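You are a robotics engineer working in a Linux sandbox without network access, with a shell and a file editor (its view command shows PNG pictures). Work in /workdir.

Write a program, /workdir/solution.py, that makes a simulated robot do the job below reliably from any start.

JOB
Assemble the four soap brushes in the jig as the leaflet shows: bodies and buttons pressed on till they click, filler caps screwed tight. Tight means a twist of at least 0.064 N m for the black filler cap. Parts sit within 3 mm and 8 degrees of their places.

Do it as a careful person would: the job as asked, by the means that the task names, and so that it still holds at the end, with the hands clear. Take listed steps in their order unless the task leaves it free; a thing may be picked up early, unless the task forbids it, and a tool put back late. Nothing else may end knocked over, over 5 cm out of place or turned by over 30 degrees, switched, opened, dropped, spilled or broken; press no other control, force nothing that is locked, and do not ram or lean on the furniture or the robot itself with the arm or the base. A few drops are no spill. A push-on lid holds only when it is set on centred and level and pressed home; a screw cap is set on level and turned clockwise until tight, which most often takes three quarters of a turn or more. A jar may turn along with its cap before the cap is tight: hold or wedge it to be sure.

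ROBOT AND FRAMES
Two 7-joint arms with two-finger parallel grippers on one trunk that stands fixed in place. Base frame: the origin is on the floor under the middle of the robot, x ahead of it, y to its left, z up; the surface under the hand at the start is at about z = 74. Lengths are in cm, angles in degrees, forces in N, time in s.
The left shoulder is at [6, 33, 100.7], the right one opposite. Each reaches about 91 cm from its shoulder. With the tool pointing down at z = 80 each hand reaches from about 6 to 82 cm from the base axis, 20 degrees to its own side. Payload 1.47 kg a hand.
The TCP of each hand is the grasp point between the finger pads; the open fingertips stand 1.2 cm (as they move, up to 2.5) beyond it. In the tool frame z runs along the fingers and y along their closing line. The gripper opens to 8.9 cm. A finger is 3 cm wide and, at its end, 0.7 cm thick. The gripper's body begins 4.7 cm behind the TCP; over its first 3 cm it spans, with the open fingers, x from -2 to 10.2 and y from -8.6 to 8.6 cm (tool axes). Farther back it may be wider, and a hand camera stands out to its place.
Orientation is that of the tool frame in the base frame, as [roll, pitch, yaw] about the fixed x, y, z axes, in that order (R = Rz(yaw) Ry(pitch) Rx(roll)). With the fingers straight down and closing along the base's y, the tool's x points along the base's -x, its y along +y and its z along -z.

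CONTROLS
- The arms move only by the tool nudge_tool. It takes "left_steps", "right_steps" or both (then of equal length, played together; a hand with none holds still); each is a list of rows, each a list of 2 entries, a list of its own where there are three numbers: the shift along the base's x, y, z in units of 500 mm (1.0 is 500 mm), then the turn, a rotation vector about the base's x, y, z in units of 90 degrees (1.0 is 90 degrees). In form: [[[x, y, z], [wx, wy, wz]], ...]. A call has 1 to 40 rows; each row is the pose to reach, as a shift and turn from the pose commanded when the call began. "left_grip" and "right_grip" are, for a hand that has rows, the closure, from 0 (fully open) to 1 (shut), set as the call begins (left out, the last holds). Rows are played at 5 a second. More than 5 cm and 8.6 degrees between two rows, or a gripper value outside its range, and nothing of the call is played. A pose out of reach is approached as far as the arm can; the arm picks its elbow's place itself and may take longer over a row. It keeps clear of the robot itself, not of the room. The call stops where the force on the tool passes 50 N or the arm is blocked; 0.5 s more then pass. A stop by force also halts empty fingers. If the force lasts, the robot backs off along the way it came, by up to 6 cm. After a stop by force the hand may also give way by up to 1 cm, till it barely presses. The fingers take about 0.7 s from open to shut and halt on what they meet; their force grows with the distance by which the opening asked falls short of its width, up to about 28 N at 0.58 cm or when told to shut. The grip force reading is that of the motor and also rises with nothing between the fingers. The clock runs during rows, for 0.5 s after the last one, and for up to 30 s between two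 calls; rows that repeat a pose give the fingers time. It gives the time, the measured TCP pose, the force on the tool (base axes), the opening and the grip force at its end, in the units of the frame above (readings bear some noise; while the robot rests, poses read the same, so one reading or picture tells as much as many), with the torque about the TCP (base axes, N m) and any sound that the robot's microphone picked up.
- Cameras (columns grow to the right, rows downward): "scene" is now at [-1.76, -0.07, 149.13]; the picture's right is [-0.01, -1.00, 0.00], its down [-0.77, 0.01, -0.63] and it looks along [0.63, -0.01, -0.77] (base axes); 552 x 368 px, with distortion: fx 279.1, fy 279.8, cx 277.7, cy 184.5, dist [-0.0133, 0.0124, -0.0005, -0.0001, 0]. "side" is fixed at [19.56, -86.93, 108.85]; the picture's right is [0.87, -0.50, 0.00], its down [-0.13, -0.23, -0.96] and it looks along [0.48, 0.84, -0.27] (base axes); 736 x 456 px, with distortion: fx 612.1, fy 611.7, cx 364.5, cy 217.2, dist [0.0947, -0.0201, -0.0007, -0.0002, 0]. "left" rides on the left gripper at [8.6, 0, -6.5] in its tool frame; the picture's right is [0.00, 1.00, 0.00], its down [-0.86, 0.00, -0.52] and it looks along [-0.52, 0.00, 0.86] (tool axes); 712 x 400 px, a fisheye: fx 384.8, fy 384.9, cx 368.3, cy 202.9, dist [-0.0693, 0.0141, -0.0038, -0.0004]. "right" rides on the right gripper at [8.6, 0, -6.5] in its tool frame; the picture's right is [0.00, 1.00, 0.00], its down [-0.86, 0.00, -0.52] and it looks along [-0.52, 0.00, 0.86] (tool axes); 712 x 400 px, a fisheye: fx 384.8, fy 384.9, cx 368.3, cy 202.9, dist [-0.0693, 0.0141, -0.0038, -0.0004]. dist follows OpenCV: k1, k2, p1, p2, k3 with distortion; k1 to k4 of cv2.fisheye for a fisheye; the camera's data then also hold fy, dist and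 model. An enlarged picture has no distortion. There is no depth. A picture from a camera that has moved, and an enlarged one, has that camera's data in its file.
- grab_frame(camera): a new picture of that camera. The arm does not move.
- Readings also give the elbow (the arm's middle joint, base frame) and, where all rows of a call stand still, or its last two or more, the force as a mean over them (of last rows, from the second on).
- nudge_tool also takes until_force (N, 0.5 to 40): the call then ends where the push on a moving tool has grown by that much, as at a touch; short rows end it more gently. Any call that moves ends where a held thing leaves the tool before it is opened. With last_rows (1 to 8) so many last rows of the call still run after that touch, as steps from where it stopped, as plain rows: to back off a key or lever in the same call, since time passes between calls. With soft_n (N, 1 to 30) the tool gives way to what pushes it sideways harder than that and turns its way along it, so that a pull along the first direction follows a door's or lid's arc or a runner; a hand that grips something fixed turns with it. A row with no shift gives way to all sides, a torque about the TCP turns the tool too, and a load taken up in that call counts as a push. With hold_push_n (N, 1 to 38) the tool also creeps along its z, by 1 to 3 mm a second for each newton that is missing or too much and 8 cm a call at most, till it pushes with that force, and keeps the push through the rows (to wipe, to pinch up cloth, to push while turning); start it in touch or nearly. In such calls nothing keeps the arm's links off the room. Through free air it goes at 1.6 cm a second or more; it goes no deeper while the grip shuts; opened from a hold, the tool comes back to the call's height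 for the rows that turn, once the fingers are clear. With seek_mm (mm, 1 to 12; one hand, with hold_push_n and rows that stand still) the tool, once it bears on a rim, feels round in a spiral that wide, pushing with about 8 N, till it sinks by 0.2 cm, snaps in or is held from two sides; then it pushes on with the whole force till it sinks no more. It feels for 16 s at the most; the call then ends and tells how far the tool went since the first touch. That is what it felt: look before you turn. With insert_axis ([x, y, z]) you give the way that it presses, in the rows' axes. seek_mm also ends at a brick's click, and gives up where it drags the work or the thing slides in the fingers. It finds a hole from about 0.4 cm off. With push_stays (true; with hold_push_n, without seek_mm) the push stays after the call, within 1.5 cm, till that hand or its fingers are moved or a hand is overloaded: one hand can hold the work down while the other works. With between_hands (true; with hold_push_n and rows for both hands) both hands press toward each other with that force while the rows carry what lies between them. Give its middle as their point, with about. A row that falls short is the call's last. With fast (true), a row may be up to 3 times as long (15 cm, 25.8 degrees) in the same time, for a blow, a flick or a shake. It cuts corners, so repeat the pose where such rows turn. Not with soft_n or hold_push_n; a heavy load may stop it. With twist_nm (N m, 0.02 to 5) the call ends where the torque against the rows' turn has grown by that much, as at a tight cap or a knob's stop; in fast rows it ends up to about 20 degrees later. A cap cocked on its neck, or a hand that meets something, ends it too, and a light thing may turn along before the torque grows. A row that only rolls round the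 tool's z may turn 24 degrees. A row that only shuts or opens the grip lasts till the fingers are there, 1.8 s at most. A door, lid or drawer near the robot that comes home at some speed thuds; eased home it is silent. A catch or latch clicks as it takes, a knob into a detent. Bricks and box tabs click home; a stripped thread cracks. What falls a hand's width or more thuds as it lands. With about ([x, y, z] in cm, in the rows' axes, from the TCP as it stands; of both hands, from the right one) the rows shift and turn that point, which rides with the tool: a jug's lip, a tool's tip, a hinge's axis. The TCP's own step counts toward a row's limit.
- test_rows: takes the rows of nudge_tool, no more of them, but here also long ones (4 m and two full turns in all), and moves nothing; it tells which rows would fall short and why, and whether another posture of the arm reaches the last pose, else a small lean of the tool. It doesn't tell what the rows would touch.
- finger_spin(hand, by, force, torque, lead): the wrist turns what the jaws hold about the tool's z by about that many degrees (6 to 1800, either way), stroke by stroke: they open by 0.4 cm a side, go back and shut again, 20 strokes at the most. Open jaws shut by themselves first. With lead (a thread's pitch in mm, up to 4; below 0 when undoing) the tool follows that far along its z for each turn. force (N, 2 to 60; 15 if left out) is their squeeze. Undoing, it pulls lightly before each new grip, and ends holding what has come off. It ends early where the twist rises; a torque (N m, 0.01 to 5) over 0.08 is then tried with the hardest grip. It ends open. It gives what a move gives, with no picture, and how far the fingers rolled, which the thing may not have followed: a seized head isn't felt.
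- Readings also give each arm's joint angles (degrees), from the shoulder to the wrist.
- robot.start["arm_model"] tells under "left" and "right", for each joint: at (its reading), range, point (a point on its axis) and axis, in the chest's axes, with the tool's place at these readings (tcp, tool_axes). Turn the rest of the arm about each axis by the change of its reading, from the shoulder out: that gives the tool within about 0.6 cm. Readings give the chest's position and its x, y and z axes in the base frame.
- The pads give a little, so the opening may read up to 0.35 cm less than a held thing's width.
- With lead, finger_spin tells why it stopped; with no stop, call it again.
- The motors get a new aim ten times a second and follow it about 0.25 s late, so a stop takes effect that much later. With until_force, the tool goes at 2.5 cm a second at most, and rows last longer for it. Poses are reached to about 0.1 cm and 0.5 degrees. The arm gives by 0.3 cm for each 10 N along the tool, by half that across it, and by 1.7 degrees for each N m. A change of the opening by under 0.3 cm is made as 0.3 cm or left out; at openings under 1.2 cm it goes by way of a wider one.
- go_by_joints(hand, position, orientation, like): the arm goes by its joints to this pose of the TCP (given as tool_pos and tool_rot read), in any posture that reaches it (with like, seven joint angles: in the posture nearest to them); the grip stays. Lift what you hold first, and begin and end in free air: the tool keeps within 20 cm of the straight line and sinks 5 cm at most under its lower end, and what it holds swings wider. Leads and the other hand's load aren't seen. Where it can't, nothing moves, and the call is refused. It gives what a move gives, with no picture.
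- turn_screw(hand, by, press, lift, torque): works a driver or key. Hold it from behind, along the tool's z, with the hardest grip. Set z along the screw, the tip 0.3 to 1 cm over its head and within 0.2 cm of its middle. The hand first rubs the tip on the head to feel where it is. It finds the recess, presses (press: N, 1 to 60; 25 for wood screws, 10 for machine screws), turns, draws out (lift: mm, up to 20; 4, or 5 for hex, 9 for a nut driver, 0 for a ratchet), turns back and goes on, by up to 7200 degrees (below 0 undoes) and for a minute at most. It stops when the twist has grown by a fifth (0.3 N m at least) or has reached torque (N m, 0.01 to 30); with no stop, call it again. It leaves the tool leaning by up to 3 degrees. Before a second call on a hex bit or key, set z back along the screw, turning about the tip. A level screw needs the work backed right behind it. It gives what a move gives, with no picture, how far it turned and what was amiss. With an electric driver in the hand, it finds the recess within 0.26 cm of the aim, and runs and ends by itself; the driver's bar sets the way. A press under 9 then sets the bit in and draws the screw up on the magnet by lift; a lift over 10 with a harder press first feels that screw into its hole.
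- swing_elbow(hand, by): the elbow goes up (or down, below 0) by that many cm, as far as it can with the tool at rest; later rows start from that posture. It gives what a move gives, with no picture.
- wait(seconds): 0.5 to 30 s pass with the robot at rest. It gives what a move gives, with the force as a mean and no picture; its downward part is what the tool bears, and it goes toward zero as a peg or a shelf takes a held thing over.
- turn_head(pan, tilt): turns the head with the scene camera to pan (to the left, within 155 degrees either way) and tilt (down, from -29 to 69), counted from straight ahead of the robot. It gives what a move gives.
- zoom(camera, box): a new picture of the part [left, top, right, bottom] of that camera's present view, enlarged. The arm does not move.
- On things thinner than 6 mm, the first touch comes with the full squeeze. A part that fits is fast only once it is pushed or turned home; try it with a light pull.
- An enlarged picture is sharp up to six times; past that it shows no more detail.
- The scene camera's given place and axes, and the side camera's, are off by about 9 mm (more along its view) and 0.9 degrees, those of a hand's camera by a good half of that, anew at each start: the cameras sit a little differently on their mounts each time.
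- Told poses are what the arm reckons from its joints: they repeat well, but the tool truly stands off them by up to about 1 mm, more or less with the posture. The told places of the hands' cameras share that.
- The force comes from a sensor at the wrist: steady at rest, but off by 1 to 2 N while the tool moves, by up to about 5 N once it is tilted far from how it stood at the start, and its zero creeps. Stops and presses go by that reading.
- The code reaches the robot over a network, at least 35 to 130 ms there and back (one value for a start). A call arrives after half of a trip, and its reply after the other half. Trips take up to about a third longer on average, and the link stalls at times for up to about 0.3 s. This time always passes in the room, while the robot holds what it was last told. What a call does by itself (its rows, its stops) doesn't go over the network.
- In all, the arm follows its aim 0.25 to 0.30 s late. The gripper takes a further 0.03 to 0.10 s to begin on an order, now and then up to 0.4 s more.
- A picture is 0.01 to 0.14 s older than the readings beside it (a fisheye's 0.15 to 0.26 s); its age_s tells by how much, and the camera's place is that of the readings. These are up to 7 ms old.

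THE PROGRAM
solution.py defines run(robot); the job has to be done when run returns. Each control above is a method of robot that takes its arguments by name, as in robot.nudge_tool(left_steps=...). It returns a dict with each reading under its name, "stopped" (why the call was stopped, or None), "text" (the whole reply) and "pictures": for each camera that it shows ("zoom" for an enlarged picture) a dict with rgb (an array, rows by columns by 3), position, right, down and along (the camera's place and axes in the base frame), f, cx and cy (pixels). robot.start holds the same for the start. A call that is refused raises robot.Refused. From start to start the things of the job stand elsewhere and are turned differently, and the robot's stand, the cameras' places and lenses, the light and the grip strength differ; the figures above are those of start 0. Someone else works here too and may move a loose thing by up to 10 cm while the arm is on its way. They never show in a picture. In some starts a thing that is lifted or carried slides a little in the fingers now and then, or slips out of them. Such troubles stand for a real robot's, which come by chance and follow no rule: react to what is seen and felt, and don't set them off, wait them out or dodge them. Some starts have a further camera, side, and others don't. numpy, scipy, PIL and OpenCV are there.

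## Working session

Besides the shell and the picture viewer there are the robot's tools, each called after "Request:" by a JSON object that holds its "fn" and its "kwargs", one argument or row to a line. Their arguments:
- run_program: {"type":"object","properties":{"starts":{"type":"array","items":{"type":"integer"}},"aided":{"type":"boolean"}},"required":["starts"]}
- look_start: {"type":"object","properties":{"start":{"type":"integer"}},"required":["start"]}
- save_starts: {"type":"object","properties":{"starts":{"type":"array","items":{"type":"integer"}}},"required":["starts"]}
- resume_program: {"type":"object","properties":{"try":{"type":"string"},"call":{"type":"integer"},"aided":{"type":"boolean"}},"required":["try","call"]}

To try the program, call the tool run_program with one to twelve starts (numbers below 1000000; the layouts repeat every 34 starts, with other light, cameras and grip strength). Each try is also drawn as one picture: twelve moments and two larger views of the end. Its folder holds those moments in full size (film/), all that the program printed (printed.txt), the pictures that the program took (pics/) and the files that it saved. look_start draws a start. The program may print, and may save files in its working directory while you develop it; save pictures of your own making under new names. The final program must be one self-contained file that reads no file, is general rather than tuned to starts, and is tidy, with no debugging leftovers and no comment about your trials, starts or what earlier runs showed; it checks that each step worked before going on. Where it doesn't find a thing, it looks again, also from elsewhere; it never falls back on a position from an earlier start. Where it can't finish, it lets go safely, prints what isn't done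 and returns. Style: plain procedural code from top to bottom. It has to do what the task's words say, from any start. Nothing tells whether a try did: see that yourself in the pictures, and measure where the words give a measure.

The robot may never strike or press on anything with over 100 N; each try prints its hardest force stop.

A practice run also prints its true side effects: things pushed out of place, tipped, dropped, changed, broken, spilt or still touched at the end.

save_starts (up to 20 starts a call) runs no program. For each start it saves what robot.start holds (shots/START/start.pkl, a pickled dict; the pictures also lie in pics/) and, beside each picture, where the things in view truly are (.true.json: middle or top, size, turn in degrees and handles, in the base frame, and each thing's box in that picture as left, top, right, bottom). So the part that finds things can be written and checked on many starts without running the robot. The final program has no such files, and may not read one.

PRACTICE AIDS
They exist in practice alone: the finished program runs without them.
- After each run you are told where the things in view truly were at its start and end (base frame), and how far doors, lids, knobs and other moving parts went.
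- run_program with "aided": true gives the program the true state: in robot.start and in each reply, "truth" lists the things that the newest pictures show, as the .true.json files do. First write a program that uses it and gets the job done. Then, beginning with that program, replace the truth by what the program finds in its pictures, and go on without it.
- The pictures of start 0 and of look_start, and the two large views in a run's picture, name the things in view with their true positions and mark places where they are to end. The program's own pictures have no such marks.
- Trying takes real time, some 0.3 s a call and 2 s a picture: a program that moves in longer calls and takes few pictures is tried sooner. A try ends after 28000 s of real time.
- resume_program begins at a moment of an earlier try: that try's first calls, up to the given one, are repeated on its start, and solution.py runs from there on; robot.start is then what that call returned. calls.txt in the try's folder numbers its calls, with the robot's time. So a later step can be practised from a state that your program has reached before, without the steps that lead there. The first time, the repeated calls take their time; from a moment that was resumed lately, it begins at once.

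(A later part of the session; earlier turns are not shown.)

```bash
cd /workdir && wc -l src/* && cat src/10_core.py src/30_space.py
```

```text
  206 src/10_core.py
  191 src/20_camera.py
  199 src/30_space.py
  253 src/35_shapes.py
   91 src/40_bench.py
  174 src/45_stock.py
  148 src/50_plan.py
  148 src/60_hands.py
  198 src/65_seat.py
   66 src/70_run.py
   75 src/dev_log.py
 1749 total
"""Assembles four soap brushes in their jig, in the order of the leaflet.

Lengths are in cm, angles in degrees, forces in N. A pose is a 4 x 4 matrix. The jig's frame has
its origin on the plate in the middle of the row of pockets, with x toward the cradles. A part's
frame has its origin in the middle of its underside (a body's: under its bore), with z upward.
"""
import cv2
import numpy as np
from scipy import ndimage
from scipy.optimize import least_squares
from scipy.spatial.transform import Rotation

HANDS = ("left", "right")
SHOULDER = {"left": np.array([6.0, 33.0, 100.7]), "right": np.array([6.0, -33.0, 100.7])}
FULL_OPENING = 8.88
UP = np.array([0.0, 0.0, 1.0])
HUES = {"green": 122.0, "blue": 211.0, "pink": 341.0, "yellow": 49.0, "orange": 17.0}
BRUSH_COLOURS = ("green", "blue", "pink", "yellow")
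KINDS = ("pad", "body", "plunger", "button", "cap")
ROUND = {"plunger": "white", "button": "orange", "cap": "black"}

TABLE_Z = 74.0
PLATE_HEIGHT = 2.1
MAT_HEIGHT = 0.9
STATION_Y = (9.9, 3.3, -3.3, -9.9)
LABEL_X = -3.72
NECK_X = 11.2

state = {}


# ---------------------------------------------------------------- geometry

def turn(axis, angle):
    """Rotation matrix about a named base axis or about a vector."""
    if isinstance(axis, str):
        axis = np.eye(3)["xyz".index(axis)]
    return Rotation.from_rotvec(np.asarray(axis, float) * angle, degrees=True).as_matrix()


def pose_of(position=(0, 0, 0), rotation=np.eye(3)):
    pose = np.eye(4)
    pose[:3, :3], pose[:3, 3] = rotation, position
    return pose


def shifted(pose, shift):
    return pose_of(pose[:3, 3] + shift, pose[:3, :3])


def inverse(pose):
    return np.linalg.inv(pose)


def carried(pose, points):
    """Points given in a frame, expressed outside it. Takes one pose or a stack of them."""
    points = np.asarray(points, float)
    origin = pose[..., :3, 3] if points.ndim == 1 else pose[..., None, :3, 3]
    return points @ np.swapaxes(pose[..., :3, :3], -1, -2) + origin


def unit(vectors):
    return vectors / np.maximum(np.linalg.norm(vectors, axis=-1, keepdims=True), 1e-9)


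def wrap(angle):
    return (angle + 180.0) % 360.0 - 180.0


def heading(vectors):
    return np.degrees(np.arctan2(vectors[..., 1], vectors[..., 0]))


def angle_between(first, second):
    return np.degrees(np.arccos(np.clip(np.sum(first * second, axis=-1), -1.0, 1.0)))


def rotation_vector(rotation):
    return Rotation.from_matrix(rotation).as_rotvec(degrees=True)


def tool_rotation(yaw, tilt=0.0):
    """Fingers down with the camera on the side that yaw points to; tilt swings them that way."""
    return turn("z", yaw) @ turn("y", -tilt) @ np.diag([1.0, -1.0, -1.0])


def fingertip(width):
    """How far the fingertips stand beyond the TCP at an opening."""
    return np.interp(width, [0, 1.2, 2.2, 3.2, 4, 5, 7, FULL_OPENING],
                     [2.46, 2.53, 2.53, 2.5, 2.44, 2.27, 1.89, 1.24])


CAMERA_MOUNT = pose_of([8.62, 0.0, -6.45], turn("y", -31.2) @ turn("z", 90))


# ---------------------------------------------------------------- moving the arms

def command(name, **arguments):
    state["reply"] = getattr(state["robot"], name)(**arguments)
    return state["reply"]


def reading(hand, name):
    return np.array(state["reply"][hand + "_" + name], float)


def tool_pose(hand):
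    rotation = Rotation.from_euler("xyz", reading(hand, "tool_rot"), degrees=True)
    return pose_of(reading(hand, "tool_pos"), rotation.as_matrix())


def rows_for(poses, base):
    return [[((pose[:3, 3] - base[:3, 3]) / 50).tolist(),
             (rotation_vector(pose[:3, :3] @ base[:3, :3].T) / 90).tolist()] for pose in poses]


def play(hand, poses, width=None, loaded=False, **options):
    """Plays poses as rows and keeps track of the commanded pose. Returns why it stopped, if so."""
    if width is not None:
        options[hand + "_grip"] = float(np.clip(1 - width / FULL_OPENING, 0, 1))
    options[hand + "_steps"] = rows_for(poses, state["aim"][hand])
    reply = command("nudge_tool", **options)
    state["clicked"] |= "heard: snap" in reply["text"]
    error = tool_pose(hand)[:3, 3] - poses[-1][:3, 3]
    twist = rotation_vector(tool_pose(hand)[:3, :3] @ poses[-1][:3, :3].T)
    bend = loaded * np.linalg.norm(reading(hand, "contact_force")) / 25
    if reply["stopped"] or np.linalg.norm(error) > 0.5 + bend or np.linalg.norm(twist) > 4 + 2 * bend:
        if not reply["stopped"]: log("      SHORT", error, twist, reading(hand, "joint angles"))  # DEV
        state["aim"][hand], state["trust"][hand] = tool_pose(hand), 1
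        return reply["stopped"] or "fell short"
    state["aim"][hand] = poses[-1]
    if not loaded:
        state["trust"][hand] = min(state["trust"][hand] + 1, 4)
        share = 1 / state["trust"][hand]
        state["aim"][hand] = pose_of(poses[-1][:3, 3] + share * error,
                                     turn(twist, share / 2) @ poses[-1][:3, :3])
    return None


def lean_and_yaw(pose):
    """Splits the tool's orientation into a lean (a level rotation vector) and a yaw."""
    axis = np.cross(-UP, pose[:3, 2])
    lean = unit(axis) * angle_between(-UP, pose[:3, 2])
    return lean, heading(turn(lean, -1) @ pose[:3, 0])


def between(hand, start, end, step=4.0, wrist=0.0):
    """Rows from start to end. The yaw goes the way round that keeps the last joint in range."""
    (lean0, yaw0), (lean1, yaw1) = lean_and_yaw(start), lean_and_yaw(end)
    bearing0, bearing1 = (heading(pose[:3, 3] - SHOULDER[hand]) for pose in (start, end))
    yaw0 = bearing0 + wrist + wrap(yaw0 - bearing0 - wrist)
    yaw1 = bearing1 + wrap(yaw1 - bearing1)
    if abs(wrap(yaw1 - yaw0)) < 20:
        yaw1 = yaw0 + wrap(yaw1 - yaw0)
    way = end[:3, 3] - start[:3, 3]
    count = int(max(np.linalg.norm(way) / step,
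                    np.hypot(np.linalg.norm(lean1 - lean0), yaw1 - yaw0) / 7.5)) + 1
    return [pose_of(start[:3, 3] + way * share,
                    turn(lean0 + (lean1 - lean0) * share, 1)
                    @ tool_rotation(yaw0 + (yaw1 - yaw0) * share))
            for share in np.arange(1, count + 1) / count]


def move(hand, *waypoints, width=None, settle=0, step=4.0):
    """Goes through free air by straight legs. Returns why it stopped, if it did."""
    wrist = reading(hand, "joint angles")[6] * (1 if hand == "left" else -1)
    poses, start = [], state["aim"][hand]
    for waypoint in waypoints:
        leg = between(hand, start, waypoint, step, wrist if abs(wrist) > 120 else 0.0)
        if len(leg) > 2:
            leg = (between(hand, start, leg[0], step / 2, wrist) + leg[1:-1]
                   + between(hand, leg[-2], waypoint, step / 2.5))
        poses += leg
        start = waypoint
    poses += [start] * settle
    while poses:
        turns = [np.linalg.norm(row[1]) for row in rows_for(poses[:40], state["aim"][hand])]
        count = next((index for index, size in enumerate(turns) if size > 1.8), len(turns))
        stopped = play(hand, poses[:count], width)
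        if stopped:
            return stopped
        poses = poses[count:]
    return None


def swing_to(hand, pose):
    """Goes by the joints into the posture with the elbow up, which rows alone would drift away from."""
    side, bearing = (1 if hand == "right" else -1), heading(pose[:3, 3] - SHOULDER[hand])
    like = [side * bearing, 0, 0, 120, 0, 70, side * wrap(bearing - lean_and_yaw(pose)[1])]
    try:
        command("go_by_joints", hand=hand, position=pose[:3, 3].tolist(), like=[float(angle) for angle in like],
                orientation=Rotation.from_matrix(pose[:3, :3]).as_euler("xyz", degrees=True).tolist())
        log("      swing", hand, tool_pose(hand)[:3, 3], reading(hand, "joint angles"))
        state["aim"][hand], state["trust"][hand] = tool_pose(hand), 1
    except state["robot"].Refused:
        log("      SWING REFUSED", hand, tool_pose(hand)[:3, 3], reading(hand, "joint angles"), traceback.format_exc()[-200:])
        move(hand, pose)


def wound_up(hand, limits):
    """Whether one of the four joints that turn about the arm's length has gone beyond its limit."""
    return np.any(np.abs(reading(hand, "joint angles")[::2]) > limits)


def set_width(hand, width):
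    return play(hand, [state["aim"][hand]], width, loaded=True)


# ---------------------------------------------------------------- room to move

def box_corners(xs, ys, zs):
    return np.array([[x, y, z] for x in xs for y in ys for z in zs], float)


def disc_corners(radius, zs, x=0.0, y=0.0):
    angles = np.radians(np.arange(0, 360, 30))
    return np.array([[x + radius * np.cos(a), y + radius * np.sin(a), z] for a in angles for z in zs])


MAT_Z, FLOOR_Z = MAT_HEIGHT - PLATE_HEIGHT, -PLATE_HEIGHT
MAT = box_corners((-6.2, 17.2), (-42, 42), (FLOOR_Z, MAT_Z))
PLATE = box_corners((-4.4, 15.4), (-13.7, 13.7), (MAT_Z, 0))
FENCES = [box_corners((-5.1, 16.1), (-5, 5), (MAT_Z, -0.3)), box_corners((0.5, 10.5), (-14.4, 14.4), (MAT_Z, -0.3))]
POCKETS = [box_corners((-2.78, 2.78), (y - 1.98, y + 1.98), (0, 1.05)) for y in STATION_Y]
CRADLES = [box_corners((10.3, 12.1), (y - 2.1, y + 2.1), (0, 3.25)) for y in STATION_Y]
HOLDERS = [disc_corners(0.95, (MAT_Z, MAT_Z + 0.45), 6.5, -19.4 - 5.8 * index) for index in range(4)]
BINS = [box_corners((20.5, 46), (26, 60), (FLOOR_Z, 8.5)), box_corners((-10, 18), (46, 66), (FLOOR_Z, 4.5))]
LEAFLET = [box_corners((25 + 0.42 * rise, 46), (-29, 27), (FLOOR_Z, FLOOR_Z + rise + 1.5))
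           for rise in np.arange(0, 28, 1.5)]
BLOCKS = {
    "pad": [box_corners((-2.3, 2.3), (-1.5, 1.5), (0, 2.2)), disc_corners(0.6, (2.2, 2.6))],
    "body": [box_corners((-2.7, 3), (-1.72, 1.72), (0, 2)), box_corners((3, 13.35), (-1.5, 1.5), (0, 2)),
             disc_corners(0.7, (2, 2.8), NECK_X)],
    "plunger": [disc_corners(0.6, (0, 2.4))],
    "button": [disc_corners(1.1, (0, 1.3))],
    "cap": [disc_corners(1.1, (0, 1.4))],
}
MIDDLE = {"pad": np.array([0, 0, 1.85]), "body": np.array([5.3, 0, 1.0]), "plunger": np.array([0, 0, 1.2]),
          "button": np.array([0, 0, 0.65]), "cap": np.array([0, 0, 0.7])}
PARKED = {hand: pose_of([34, 1.45 * SHOULDER[hand][1], 103], tool_rotation(0, 10)) for hand in HANDS}
READY = {hand: pose_of([60, 0.75 * SHOULDER[hand][1], 94], tool_rotation(0)) for hand in HANDS}
EASY_LIMITS, LOADED_LIMITS = (110, 85, 125, 165), (140, 140, 140, 168)
MAP_CELL, MAP_CORNER, MAP_SIZE = 0.1, np.array([-45.0, -75.0]), (920, 1500)


def map_cells(points):
    bench = state["bench"]
    flat = (points[..., :2] - bench[:2, 3]) @ bench[:2, :2]
    return np.clip(np.rint((flat - MAP_CORNER) / MAP_CELL), 0, np.array(MAP_SIZE) - 1).astype(np.int32)


def height_map(blocks):
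    """Heights above the floor of the table with convex blocks standing on it."""
    heights = np.full(MAP_SIZE, state["bench"][2, 3] + FLOOR_Z, np.float32)
    for block in sorted(blocks, key=lambda corners: corners[:, 2].max()):
        hull = cv2.convexHull(np.ascontiguousarray(map_cells(block)[:, ::-1]))
        cv2.fillConvexPoly(heights, hull, float(block[:, 2].max()))
    return heights


def height_at(heights, points):
    cells = map_cells(points)
    return heights[cells[..., 0], cells[..., 1]]


def middle_of(part):
    return carried(part["pose"], MIDDLE[part["kind"]])


def blocks_of(part):
    return [carried(part["pose"], block) for block in BLOCKS[part["kind"]]]


def obstacles(*ignored):
    """Height maps of all but the ignored parts, widened by a narrow, a middling and a wide margin."""
    blocks = [carried(state["bench"], block)
              for block in [MAT, PLATE] + FENCES + POCKETS + CRADLES + HOLDERS + BINS + LEAFLET]
    for part in state["parts"]:
        if not any(part is other for other in ignored):
            blocks += blocks_of(part)
    heights = height_map(blocks)
    return [cv2.dilate(heights, cv2.getStructuringElement(cv2.MORPH_ELLIPSE, (size, size))) for size in (3, 9, 17)]


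def finger_points(narrow, wide):
    """The outside of both fingers as they move between two openings, in the tool's frame."""
    tip, points = fingertip(narrow), []
    for side in (-1, 1):
        for y in np.linspace(narrow / 2, wide / 2 + 0.72, 3):
            points += [[x, side * y, tip] for x in np.linspace(-1.5, 1.5, 7)]
            points += [[x, side * y, tip - back] for x in (-1.5, 1.5) for back in (0.6, 1.2, 2, 3)]
        points += [[x, side * (wide / 2 + 1.45), tip - back] for x in (-1.3, -0.45, 0.45, 1.3) for back in (0.95, 2.4)]
    return np.array(points)


def hand_points(wide):
    """The outside of the knuckles, the gripper's body, the camera and the wrist, in the tool's frame."""
    points = [[x, y, z] for z, out in ((-1.2, 2.7), (-3, 4.2)) for x in (-1.9, 1.9)
              for y in np.linspace(-wide / 2 - out, wide / 2 + out, 7)]
    points += [[x, y, z] for z in (-4.7, -7.7) for x in (-2, 2) for y in np.linspace(-1, 1, 9) * (4.6 + wide / 2)]
    points += [[x, y, z] for z in (-4.7, -8) for x in (6, 10.2) for y in (-3, -1, 1, 3)]
    points += [[-5.9, y, z] for y in (-1.8, 1.8) for z in (-8, -12)]
    return np.vstack([points, disc_corners(3.9, (-9, -12)), disc_corners(5.5, (-15,)), disc_corners(6.5, (-20,))])


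def clearance(poses, points, heights):
    """How far the lowest of the points stays above the map at each pose."""
    placed = carried(poses, points)
    return np.min(placed[..., 2] - height_at(heights, placed), axis=-1)


def stretch(hand, poses):
    """Distance from the shoulder to the wrist, which is 64.9 when the arm is straight."""
    to_shoulder = SHOULDER[hand] - carried(poses, [0, 0, -24.7])
    along = np.sum(to_shoulder * poses[..., :3, 2], axis=-1)
    return np.hypot(along, np.sqrt(np.sum(to_shoulder ** 2, axis=-1) - along ** 2) - 7.6)


def strain(hand, poses):
    """How awkward poses are for an arm; infinite where it should not go."""
    length = stretch(hand, poses)
    outward = poses[..., :3, 3] - SHOULDER[hand]
    wind = np.abs(wrap(heading(poses[..., :3, 0] + poses[..., :3, 2] * poses[..., 2:3, 0]) - heading(outward)))
    lean = angle_between(poses[..., :3, 2], -UP)
    across = heading(outward) * (1 if hand == "right" else -1)
    cost = (3 * ramp(length, 61, 64.3) ** 2 + ramp(length, 36, 28) + (wind / 110) ** 2
            + (lean / 40) ** 2 + 2 * ramp(wind, 125, 155) + 3 * ramp(across, 40, 70))
    allowed = (length < 64.3) & (length > 26) & (wind < np.interp(lean, [25, 45], [155, 60])) & (lean < 57)
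    return np.where(allowed, cost, np.inf)


def pass_over(hand, goal, width=None, load=None, settle=0):
    """Goes to a pose, over whatever lies between. The load is the part in the hand."""
    start, opening = state["aim"][hand], max(float(reading(hand, "width")), width or 0)
    points = [finger_points(0, opening), hand_points(opening)]
    if load:
        points += [carried(load["grasp"], block) for block in BLOCKS[load["kind"]]]
    way = np.array(between(hand, start, goal, step=0.7))
    way = np.array([step for pair in zip([start, *way], way) for step in between(hand, *pair, step=0.35)])
    heights = obstacles(load)[2]
    if np.linalg.norm(goal[:2, 3] - start[:2, 3]) > 5:
        heights = np.maximum(heights, state["bench"][2, 3] + MAT_Z + 2.2)
    lack = 1.2 - clearance(way, np.vstack(points), heights)
    height = np.max(np.where(lack > 0, way[:, 2, 3] + lack, 0))
    corners = [shifted(pose, UP * (height - pose[2, 3])) for pose in (start, goal) if height > pose[2, 3] + 0.2]
    return move(hand, *corners, goal, width=width, settle=settle)


def park(load=None):
    """Takes the busy hand to its side of the table, out of the other's way and of the head's view."""
    hand, state["busy"] = state["busy"], None
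    if hand:
        pass_over(hand, (PARKED if wound_up(hand, EASY_LIMITS) else READY)[hand], load=load)
        swing_to(hand, PARKED[hand])


def travel(hand, goal, width=None, load=None, settle=1):
    """Gives a hand its turn and takes it to a pose; once more from its parking place if the arm winds itself up."""
    for last in (False, True):
        if state["busy"] != hand:
            park()
            swing_to(hand, READY[hand])
            state["busy"] = hand
        stopped = pass_over(hand, goal, width, load, settle)
        if last or not wound_up(hand, LOADED_LIMITS if load else EASY_LIMITS):
            return stopped
        log("WOUND UP", hand, bool(load), goal[:3, 3], reading(hand, "joint angles"))
        park(load)


def eye_pose(point, yaw, tilt, distance, above):
    """The tool pose that has a point so many degrees above the middle of the hand's picture."""
    rotation = tool_rotation(yaw, tilt)
    sight = rotation @ CAMERA_MOUNT[:3, :3] @ turn("x", above)[:, 2]
    return pose_of(point - sight * distance - rotation @ CAMERA_MOUNT[:3, 3], rotation)


def viewpoint(hand, point, distance, earlier=()):
    """A clear pose to look at a point from, at an angle to the earlier views."""
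    bearing = heading(point - SHOULDER[hand])
    poses = np.array([eye_pose(point, bearing + yaw, tilt, distance, above) for yaw in range(-75, 76, 15)
                      for tilt in range(0, 46, 9) for above in (-8, 0, 8, 15)])
    sights = unit(carried(poses, CAMERA_MOUNT[:3, 3]) - point)
    points = np.vstack([finger_points(FULL_OPENING, FULL_OPENING), hand_points(FULL_OPENING)])
    heights = np.maximum(obstacles()[2], state["bench"][2, 3] + MAT_Z + 2)
    cost = strain(hand, poses) + ((angle_between(sights, UP) - 27) / 12) ** 2
    cost += np.where(clearance(poses, points, heights) < 1.5, np.inf, 0) + 3 * ramp(stretch(hand, poses), 60, 63)
    lines = point + sights[:, None] * np.arange(3.0, 12.0, 0.5)[:, None]
    cost += 5 * np.any(lines[..., 2] < height_at(heights, lines), axis=1)
    for view in earlier:
        cost += 6 * ramp(angle_between(sights, unit(view["pose"][:3, 3] - point)), 36, 0)
    return poses[np.argmin(cost)] if np.isfinite(cost.min()) else None


def nearer_hand(point):
    return min(HANDS, key=lambda hand: np.linalg.norm(point - SHOULDER[hand]) - 4 * (hand == state["busy"]))


def look(hand, point, radius, distance, earlier=()):
    """An enlarged picture of a place from a new viewpoint, or None if there is no such viewpoint."""
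    pose = viewpoint(hand, point, distance, earlier)
    if pose is None:
        return None
    travel(hand, pose, width=FULL_OPENING, settle=2)
    return take(hand, around(point, radius))
```

```bash
cd /workdir && cat src/50_plan.py src/60_hands.py
```

```text
# ---------------------------------------------------------------- choosing how to hold a part
# A hold is a pose of the tool in a part's frame. A grip names the point that is held, the hand's
# spin about the part, the width there, and how much worse than the best grip it is.

GRIPS = {
    "pad": [((0, 0, 1.85), 0, 3.0, 0.0), ((0, 0, 1.85), 90, 4.6, 0.5)],
    "body": [((x, 0, 1.2), spin, width, cost) for x, width, cost in ((0, 3.4, 0.0), (4.8, 2.7, 1.5), (10.6, 3.0, 2.5))
             for spin in (0, 180)],
    "plunger": [((0, 0, 1.8), 0, 1.2, 0.0), ((0, 0, 1.2), 0, 1.2, 0.7)],
    "button": [((0, 0, 0.65), 0, 2.2, 0.0), ((0, 0, 0.4), 0, 2.2, 2.0), ((0, 0, 0.9), 0, 2.2, 2.0)],
    "cap": [((0, 0, 0.7), 0, 2.17, 0.0), ((0, 0, 0.4), 0, 2.17, 2.0), ((0, 0, 1.0), 0, 2.17, 2.0)],
}
SPINS = {kind: np.array([pose_of(rotation=turn("z", spin)) for spin in range(0, 360, step)])
         for kind, step in zip(KINDS, (180, 360, 15, 15, 15))}
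SEATS = {"pad": (0, 0, 0), "body": (0, 0, 2.2), "plunger": (0, 0, 2.6), "button": (0, 0, 4.15), "cap": (NECK_X, 0, 4.2)}
FINGER_GAP = 0.9
STROKE = 90


def seat_of(hand, kind, station):
    """Where a part belongs, in one hand's reckoning."""
    return state["jig"][hand] @ pose_of(np.add(SEATS[kind], [0, STATION_Y[station], 0]))


def holds_of(kind):
    """All holds on a kind of part, with the points and widths that they grip and how insecure they are."""
    tilts = range(-20, 56, 5) if kind == "body" else [*range(-180, -60, 10), *range(-60, 60, 5), *range(60, 180, 10)]
    holds = []
    for point, spin, width, cost in GRIPS[kind]:
        for rotation in (tool_rotation(spin, tilt) for tilt in tilts):
            for across in (0, -0.6, 0.6, -0.9, 0.9, -1.2, 1.2):
                for depth in (0.15, 0.3, 0.42, 0.6):
                    insecurity = cost + 0.35 * abs(across) + 2.5 * ramp(min(depth, 1.5 - abs(across)), 0.65, 0.1) ** 2
                    hold = pose_of(point - rotation @ [across, 0, fingertip(width) - depth], rotation)
                    holds.append((hold, point, width, insecurity))
    return [np.array(column, float) for column in zip(*holds)]


def pose_costs(hand, poses, widths, maps, own_map, gap=FINGER_GAP):
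    """How awkward and cramped poses are; one row for each hold. The hand must also clear the part itself."""
    costs = strain(hand, poses)
    for width in set(widths):
        for index in np.array_split(np.argwhere(np.isfinite(costs) & (widths == width)[:, None]), 8):
            index = tuple(index.T)
            fingers = carried(poses[index], finger_points(width, width + gap))
            room = [np.min(fingers[..., 2] - height_at(heights, fingers), axis=-1) for heights in maps]
            blocked = (room[0] < 0.14) | (clearance(poses[index], hand_points(width + gap), own_map) < 0.3)
            costs[index] += np.where(blocked, np.inf, 1.5 * (room[1] < 0.1) + 0.5 * (room[2] < 0.1))
    return costs


def pick_options(hand, part, holds, widths):
    """For each hold, the best pose to take a part with, its cost and the opening to come with.

    Poses like failed ones cost more. A pad that is hard to get at may be taken askew: the fingers turn it.
    """
    maps, own_map, poses, costs, gaps = obstacles(part), obstacles()[1], [], [], []
    for skew in (0, 14, -14, 28, -28) if part["kind"] == "pad" else (0,):
        gap = FINGER_GAP + abs(skew) * 0.075
        poses.append(part["pose"] @ pose_of(rotation=turn("z", skew)) @ SPINS[part["kind"]] @ holds[:, None])
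        costs.append(pose_costs(hand, poses[-1], widths, maps, own_map, gap) + (skew != 0) + abs(skew) / 10)
        gaps += [gap] * len(SPINS[part["kind"]])
    poses, costs = np.concatenate(poses, axis=1), np.concatenate(costs, axis=1)
    for failed_hand, failed in part["failed"]:
        costs += 3 * (failed_hand == hand) * ramp(np.sum(poses[..., :3, :3] * failed[:3, :3], axis=(-1, -2)), 2.5, 3)
    best = costs.argmin(1)
    return poses[np.arange(len(holds)), best], costs.min(1), widths + np.array(gaps)[best]


def seat_options(hand, part, seat, holds, widths):
    """For each hold, the best spin of a part on its seat and its cost. A cap needs room for a stroke."""
    kind, maps = part["kind"], obstacles(part)
    poses = shifted(seat, UP * (0.6 if kind == "plunger" else 0)) @ SPINS[kind] @ holds[:, None]
    costs = pose_costs(hand, poses, widths, maps, maps[1])
    if kind == "cap":
        costs = np.mean([np.roll(costs, step, 1) for step in range(STROKE // 15 + 1)], axis=0)
    return SPINS[kind][costs.argmin(1)], costs.min(1)


def lean_cost(kind, lean):
    """The cost of letting a part go at a lean: it should fall upright, else on its side, else on its head."""
    safe = {"pad": 22, "body": 6, "plunger": 11}.get(kind, 31)
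    return np.min([np.where(np.abs(lean - rest) <= limit, cost + np.abs(lean - rest) / 8, np.inf)
                   for rest, limit, cost in ((0, safe, 0), (90, 17, 10), (180, 6, 30))], axis=0)


def resting_options(kind, holds, widths):
    """For each hold, the tool's best tilt for setting the part down, how far it then drops, and the cost."""
    tilts, drops, costs = np.arange(-30, 56, 5), [], []
    for tilt in tilts:
        poses = pose_of(rotation=tool_rotation(0, tilt)) @ inverse(holds)
        lowest = carried(poses, np.vstack(BLOCKS[kind]))[..., 2].min(1)
        tips = -fingertip(widths) * np.cos(np.radians(tilt)) - 1.5 * abs(np.sin(np.radians(tilt)))
        drops.append(np.maximum(lowest + 0.15 - tips, 0))
        costs.append(np.where(drops[-1] > 0.45, np.inf, 8 * drops[-1] + (tilt / (25 if tilt < 0 else 40)) ** 2)
                     + lean_cost(kind, angle_between(poses[:, :3, 2], UP)))
    best = np.argmin(costs, axis=0)
    return tilts[best], np.array(drops)[best, np.arange(len(holds))], np.min(costs, axis=0)


def resting_place(hand, part, hold, width, seat_costs):
    """A free place on the table that suits this hand and the one that takes the part on. Gives pose and cost."""
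    kind, bench = part["kind"], state["bench"]
    (tilt,), (drop,), (cost,) = resting_options(kind, hold[None], np.array([width]))
    corners = np.vstack(BLOCKS[kind] + [MIDDLE[kind]])
    spots = floor_grid(bench, (-25, -11), (-24, 25), FLOOR_Z + drop, 4).reshape(-1, 1, 3)
    poses = np.array([pose_of(rotation=tool_rotation(yaw, tilt)) for yaw in range(0, 360, 15)]) @ inverse(hold)
    placed = carried(poses, corners)
    poses = np.tile(poses, (len(spots), 1, 1, 1))
    poses[..., :3, 3] += spots - np.column_stack([placed[:, -1, :2], placed[..., 2].min(1)])
    maps = obstacles(part)
    costs = cost + pose_costs(hand, poses @ hold, np.full(len(spots), width), maps, maps[2])
    crowded = cv2.dilate(maps[2], np.ones((31, 31)))
    costs += np.where(height_at(crowded, carried(poses, corners)).max(-1) > spots[..., 2] + 0.1, np.inf, 0)
    if angle_between(poses[0, 0, :3, 2], UP) > 45:
        costs += (wrap(heading(poses[..., :3, 2]) - heading(spots - SHOULDER[hand])) / 90) ** 2
    elif kind == "body":
        costs += (wrap(heading(poses[..., :3, 0]) - heading(bench[:3, 0])) / 80) ** 2
    upright = np.array([pose_of(spot + 3 * UP, tool_rotation(0)) for spot in spots[:, 0]])
    costs += np.min([seat_costs[other] + strain(other, upright) for other in HANDS], axis=0)[:, None]
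    return poses[np.unravel_index(costs.argmin(), costs.shape)] @ hold, costs.min()


def plan_for(parts, station):
    """The best way to go on with one of these parts: straight to its seat, or first to a resting place."""
    kind, plans, relays, seat_costs = parts[0]["kind"], [], [], {}
    holds, points, widths, insecurity = holds_of(kind)
    resting = resting_options(kind, holds, widths)[2]
    for hand in HANDS:
        seating = seat_options(hand, parts[0], seat_of(hand, kind, station), holds, widths)[1]
        seat_costs[hand] = np.min(seating + insecurity)
        for part in parts:
            poses, costs, openings = pick_options(hand, part, holds, widths)
            costs += insecurity + 0.4 * (hand != state["busy"])
            for found, onward in ((plans, seating), (relays, resting)):
                best = np.argmin(costs + onward)
                if np.isfinite(costs[best] + onward[best]):
                    found.append({"cost": costs[best] + (seating[best] if found is plans else 2 + 3 * part["relays"]),
                                  "direct": found is plans, "hand": hand, "part": part, "pick": poses[best],
                                  "hold": holds[best], "point": points[best], "width": widths[best],
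                                  "opening": openings[best], "seat costs": seat_costs})
    if all(plan["cost"] > 7 for plan in plans):
        for plan in relays:
            plan["cost"] += resting_place(plan["hand"], plan["part"], plan["hold"], plan["width"], seat_costs)[1]
        plans += [plan for plan in relays if np.isfinite(plan["cost"])]
    return min(plans, key=lambda plan: plan["cost"], default=None)


# ---------------------------------------------------------------- taking and carrying a part

HOVER = 3.2


def level_axes(pose):
    """Level axes whose x points to the side of the tool's camera."""
    return turn("z", lean_and_yaw(pose)[1])


def lifted(pose, height):
    """A pose raised without the fingers moving along their closing line."""
    return shifted(pose, height * unit(UP - pose[:3, 1] * pose[2, 1]))


def picture_of(hand, *things):
    """An enlarged picture of the given pairs of a model and its pose."""
    points = np.vstack([carried(pose, model["edges"][::5, :3]) for model, pose in things])
    return take(hand, np.vstack([around(point, 1.0) for point in points]))


def tare(hand):
    """Takes the present force and torque as those of a tool that touches nothing."""
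    state["zero"] = np.array([reading(hand, "contact_force"), reading(hand, "ft_torque")]) @ tool_pose(hand)[:3, :3]


def load_on(hand):
    """The force and the torque on the tool since it was tared."""
    return np.array([reading(hand, "contact_force"), reading(hand, "ft_torque")]) - state["zero"] @ tool_pose(hand)[:3, :3].T


def holding(plan):
    return abs(reading(plan["hand"], "width") - plan["width"]) < 0.4


def find_again(part, slack=None):
    """Looks for a part that is not where it was thought to be: first close by, then with the head."""
    part.update(measured=False, placed=False, score=2.0)
    if not (slack and locate(part, slack)):
        state["lost"].append(dict(part))
        survey()


def lose(plan):
    """Goes after a part that has left the fingers."""
    hand, part = plan["hand"], plan["part"]
    log("LOST", part["kind"], tool_pose(hand)[:3, 3], state["reply"]["stopped"], reading(hand, "width"))
    place = carried(tool_pose(hand) @ part["grasp"], MIDDLE[part["kind"]])
    part.update(new_part(part["kind"], part["colour"], place))
    let_go(hand, plan["opening"])
    find_again(part)


def grip(plan):
    """Shuts the fingers on a part, after checking from just above that it is still there. Returns if it is held."""
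    hand, part = plan["hand"], plan["part"]
    if travel(hand, lifted(plan["pick"], HOVER), width=plan["opening"] + 1, settle=2):
        log("NO WAY to pick", state["reply"]["stopped"], tool_pose(hand)[:3, 3], reading(hand, "joint angles"))
        part["failed"].append((hand, plan["pick"]))
        return False
    model = model_of(part["kind"], part["colour"])
    view = picture_of(hand, (model, part["pose"]))
    pose, share = fit_near(view, model, part["pose"], (0.5, 0.5, 0), (0.15, 0.3, 0.02, 0.3, 0.3, 2),
                           level_axes(plan["pick"]))
    log("hover", part["kind"], hand, desc(pose), "moved", pose[:3, 3] - part["pose"][:3, 3], "share", share, versus(part, pose))
    if share < 0.6 or DUMP_ALL: dump("hover", views=[view], part=part, things=[(model, part["pose"])], fits=[pose])  # DEV
    if share < 0.5:
        before = middle_of(part)
        find_again(part)
        if np.linalg.norm(middle_of(part) - before) < 0.3:
            part["failed"].append((hand, plan["pick"]))
        return False
    goal = pose @ inverse(part["pose"]) @ plan["pick"]
    part["failed"].append((hand, goal))
    move(hand, lifted(goal, HOVER - 0.5), width=plan["opening"], settle=1)
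    tare(hand)
    blocked = play(hand, between(hand, state["aim"][hand], goal, step=0.5) + [goal], until_force=6)
    log("down", bool(blocked), tool_pose(hand)[:3, 3] - goal[:3, 3], load_on(hand)[0])
    if not blocked or tool_pose(hand)[2, 3] < goal[2, 3] + 0.1:
        grasp = inverse(tool_pose(hand)) @ goal @ inverse(plan["hold"])
        part["grasp"] = shifted(grasp, [0, -carried(grasp, plan["point"])[1], 0])
        set_width(hand, 0)
        log("shut", reading(hand, "width"), reading(hand, "finger_force"), load_on(hand)[0])
        if holding(plan):
            return True
    log("GRIP FAILED")
    let_go(hand, plan["opening"])
    find_again(part, 1.7)
    return False


def carry(plan, goal):
    """Takes the held part to a pose of the tool. Returns whether it got there."""
    for _ in range(2):
        stopped = holding(plan) and travel(plan["hand"], goal, load=plan["part"], settle=2)
        if stopped: log("CARRY stopped", stopped, tool_pose(plan["hand"])[:3, 3] - goal[:3, 3], reading(plan["hand"], "joint angles"))  # DEV
        if not stopped:
            return holding(plan)
    return False


def push(hand, force, lowest):
    """Goes down till it pushes with a force, hears a click or is at the lowest height.

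    A light push gives way sideways; a firm one keeps its line, although the arm bends under it.
    """
    line, steady, state["clicked"] = tool_pose(hand)[:2, 3], 0, False
    for _ in range(40):
        felt, place = load_on(hand)[0], tool_pose(hand)[:3, 3]
        side = 0.012 * felt[:2] * ramp(np.linalg.norm(felt[:2]), 0.5, 1.0) + 0.7 * (force > 10) * (line - place[:2])
        steady = steady + 1 if felt[2] > force - 1.5 else 0
        log("     push", place, felt, "room", place[2] - lowest, state["clicked"])
        if state["clicked"] or place[2] < lowest + 0.03 or steady > (0 if force > 10 or side @ side < 2e-4 else 3):
            break
        down = min(np.clip((force - felt[2]) / 22, 0, 0.25), place[2] - lowest + 0.05)
        if play(hand, [shifted(state["aim"][hand], [*side, -down])], loaded=True):
            break


def unload(hand):
    """Commands the pose that the arm is bent to, so that it stops pushing."""
    play(hand, [pose_of(tool_pose(hand)[:3, 3], state["aim"][hand][:3, :3])], loaded=True)


def let_go(hand, opening):
    """Takes the load off, opens the fingers and lifts them clear."""
    unload(hand)
    set_width(hand, opening)
    move(hand, lifted(state["aim"][hand], HOVER), step=1.5, settle=2)


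def set_down(plan):
    """Puts the held part on a free place of the table and measures how it has come to lie."""
    hand, part = plan["hand"], plan["part"]
    goal, cost = resting_place(hand, part, inverse(part["grasp"]), plan["width"], plan["seat costs"])
    log("SET DOWN", desc(goal @ part["grasp"]), cost)
    if not (np.isfinite(cost) and carry(plan, shifted(goal, 0.6 * UP))):
        goal = plan["pick"]
        carry(plan, shifted(goal, 0.6 * UP))
    if not holding(plan):
        return lose(plan)
    tare(hand)
    push(hand, 3, goal[2, 3] - 0.1)
    part.update(pose=tool_pose(hand) @ part["grasp"], relays=part["relays"] + 1, failed=[])
    let_go(hand, plan["width"] + 2.5)
    find_again(part, 3)
```

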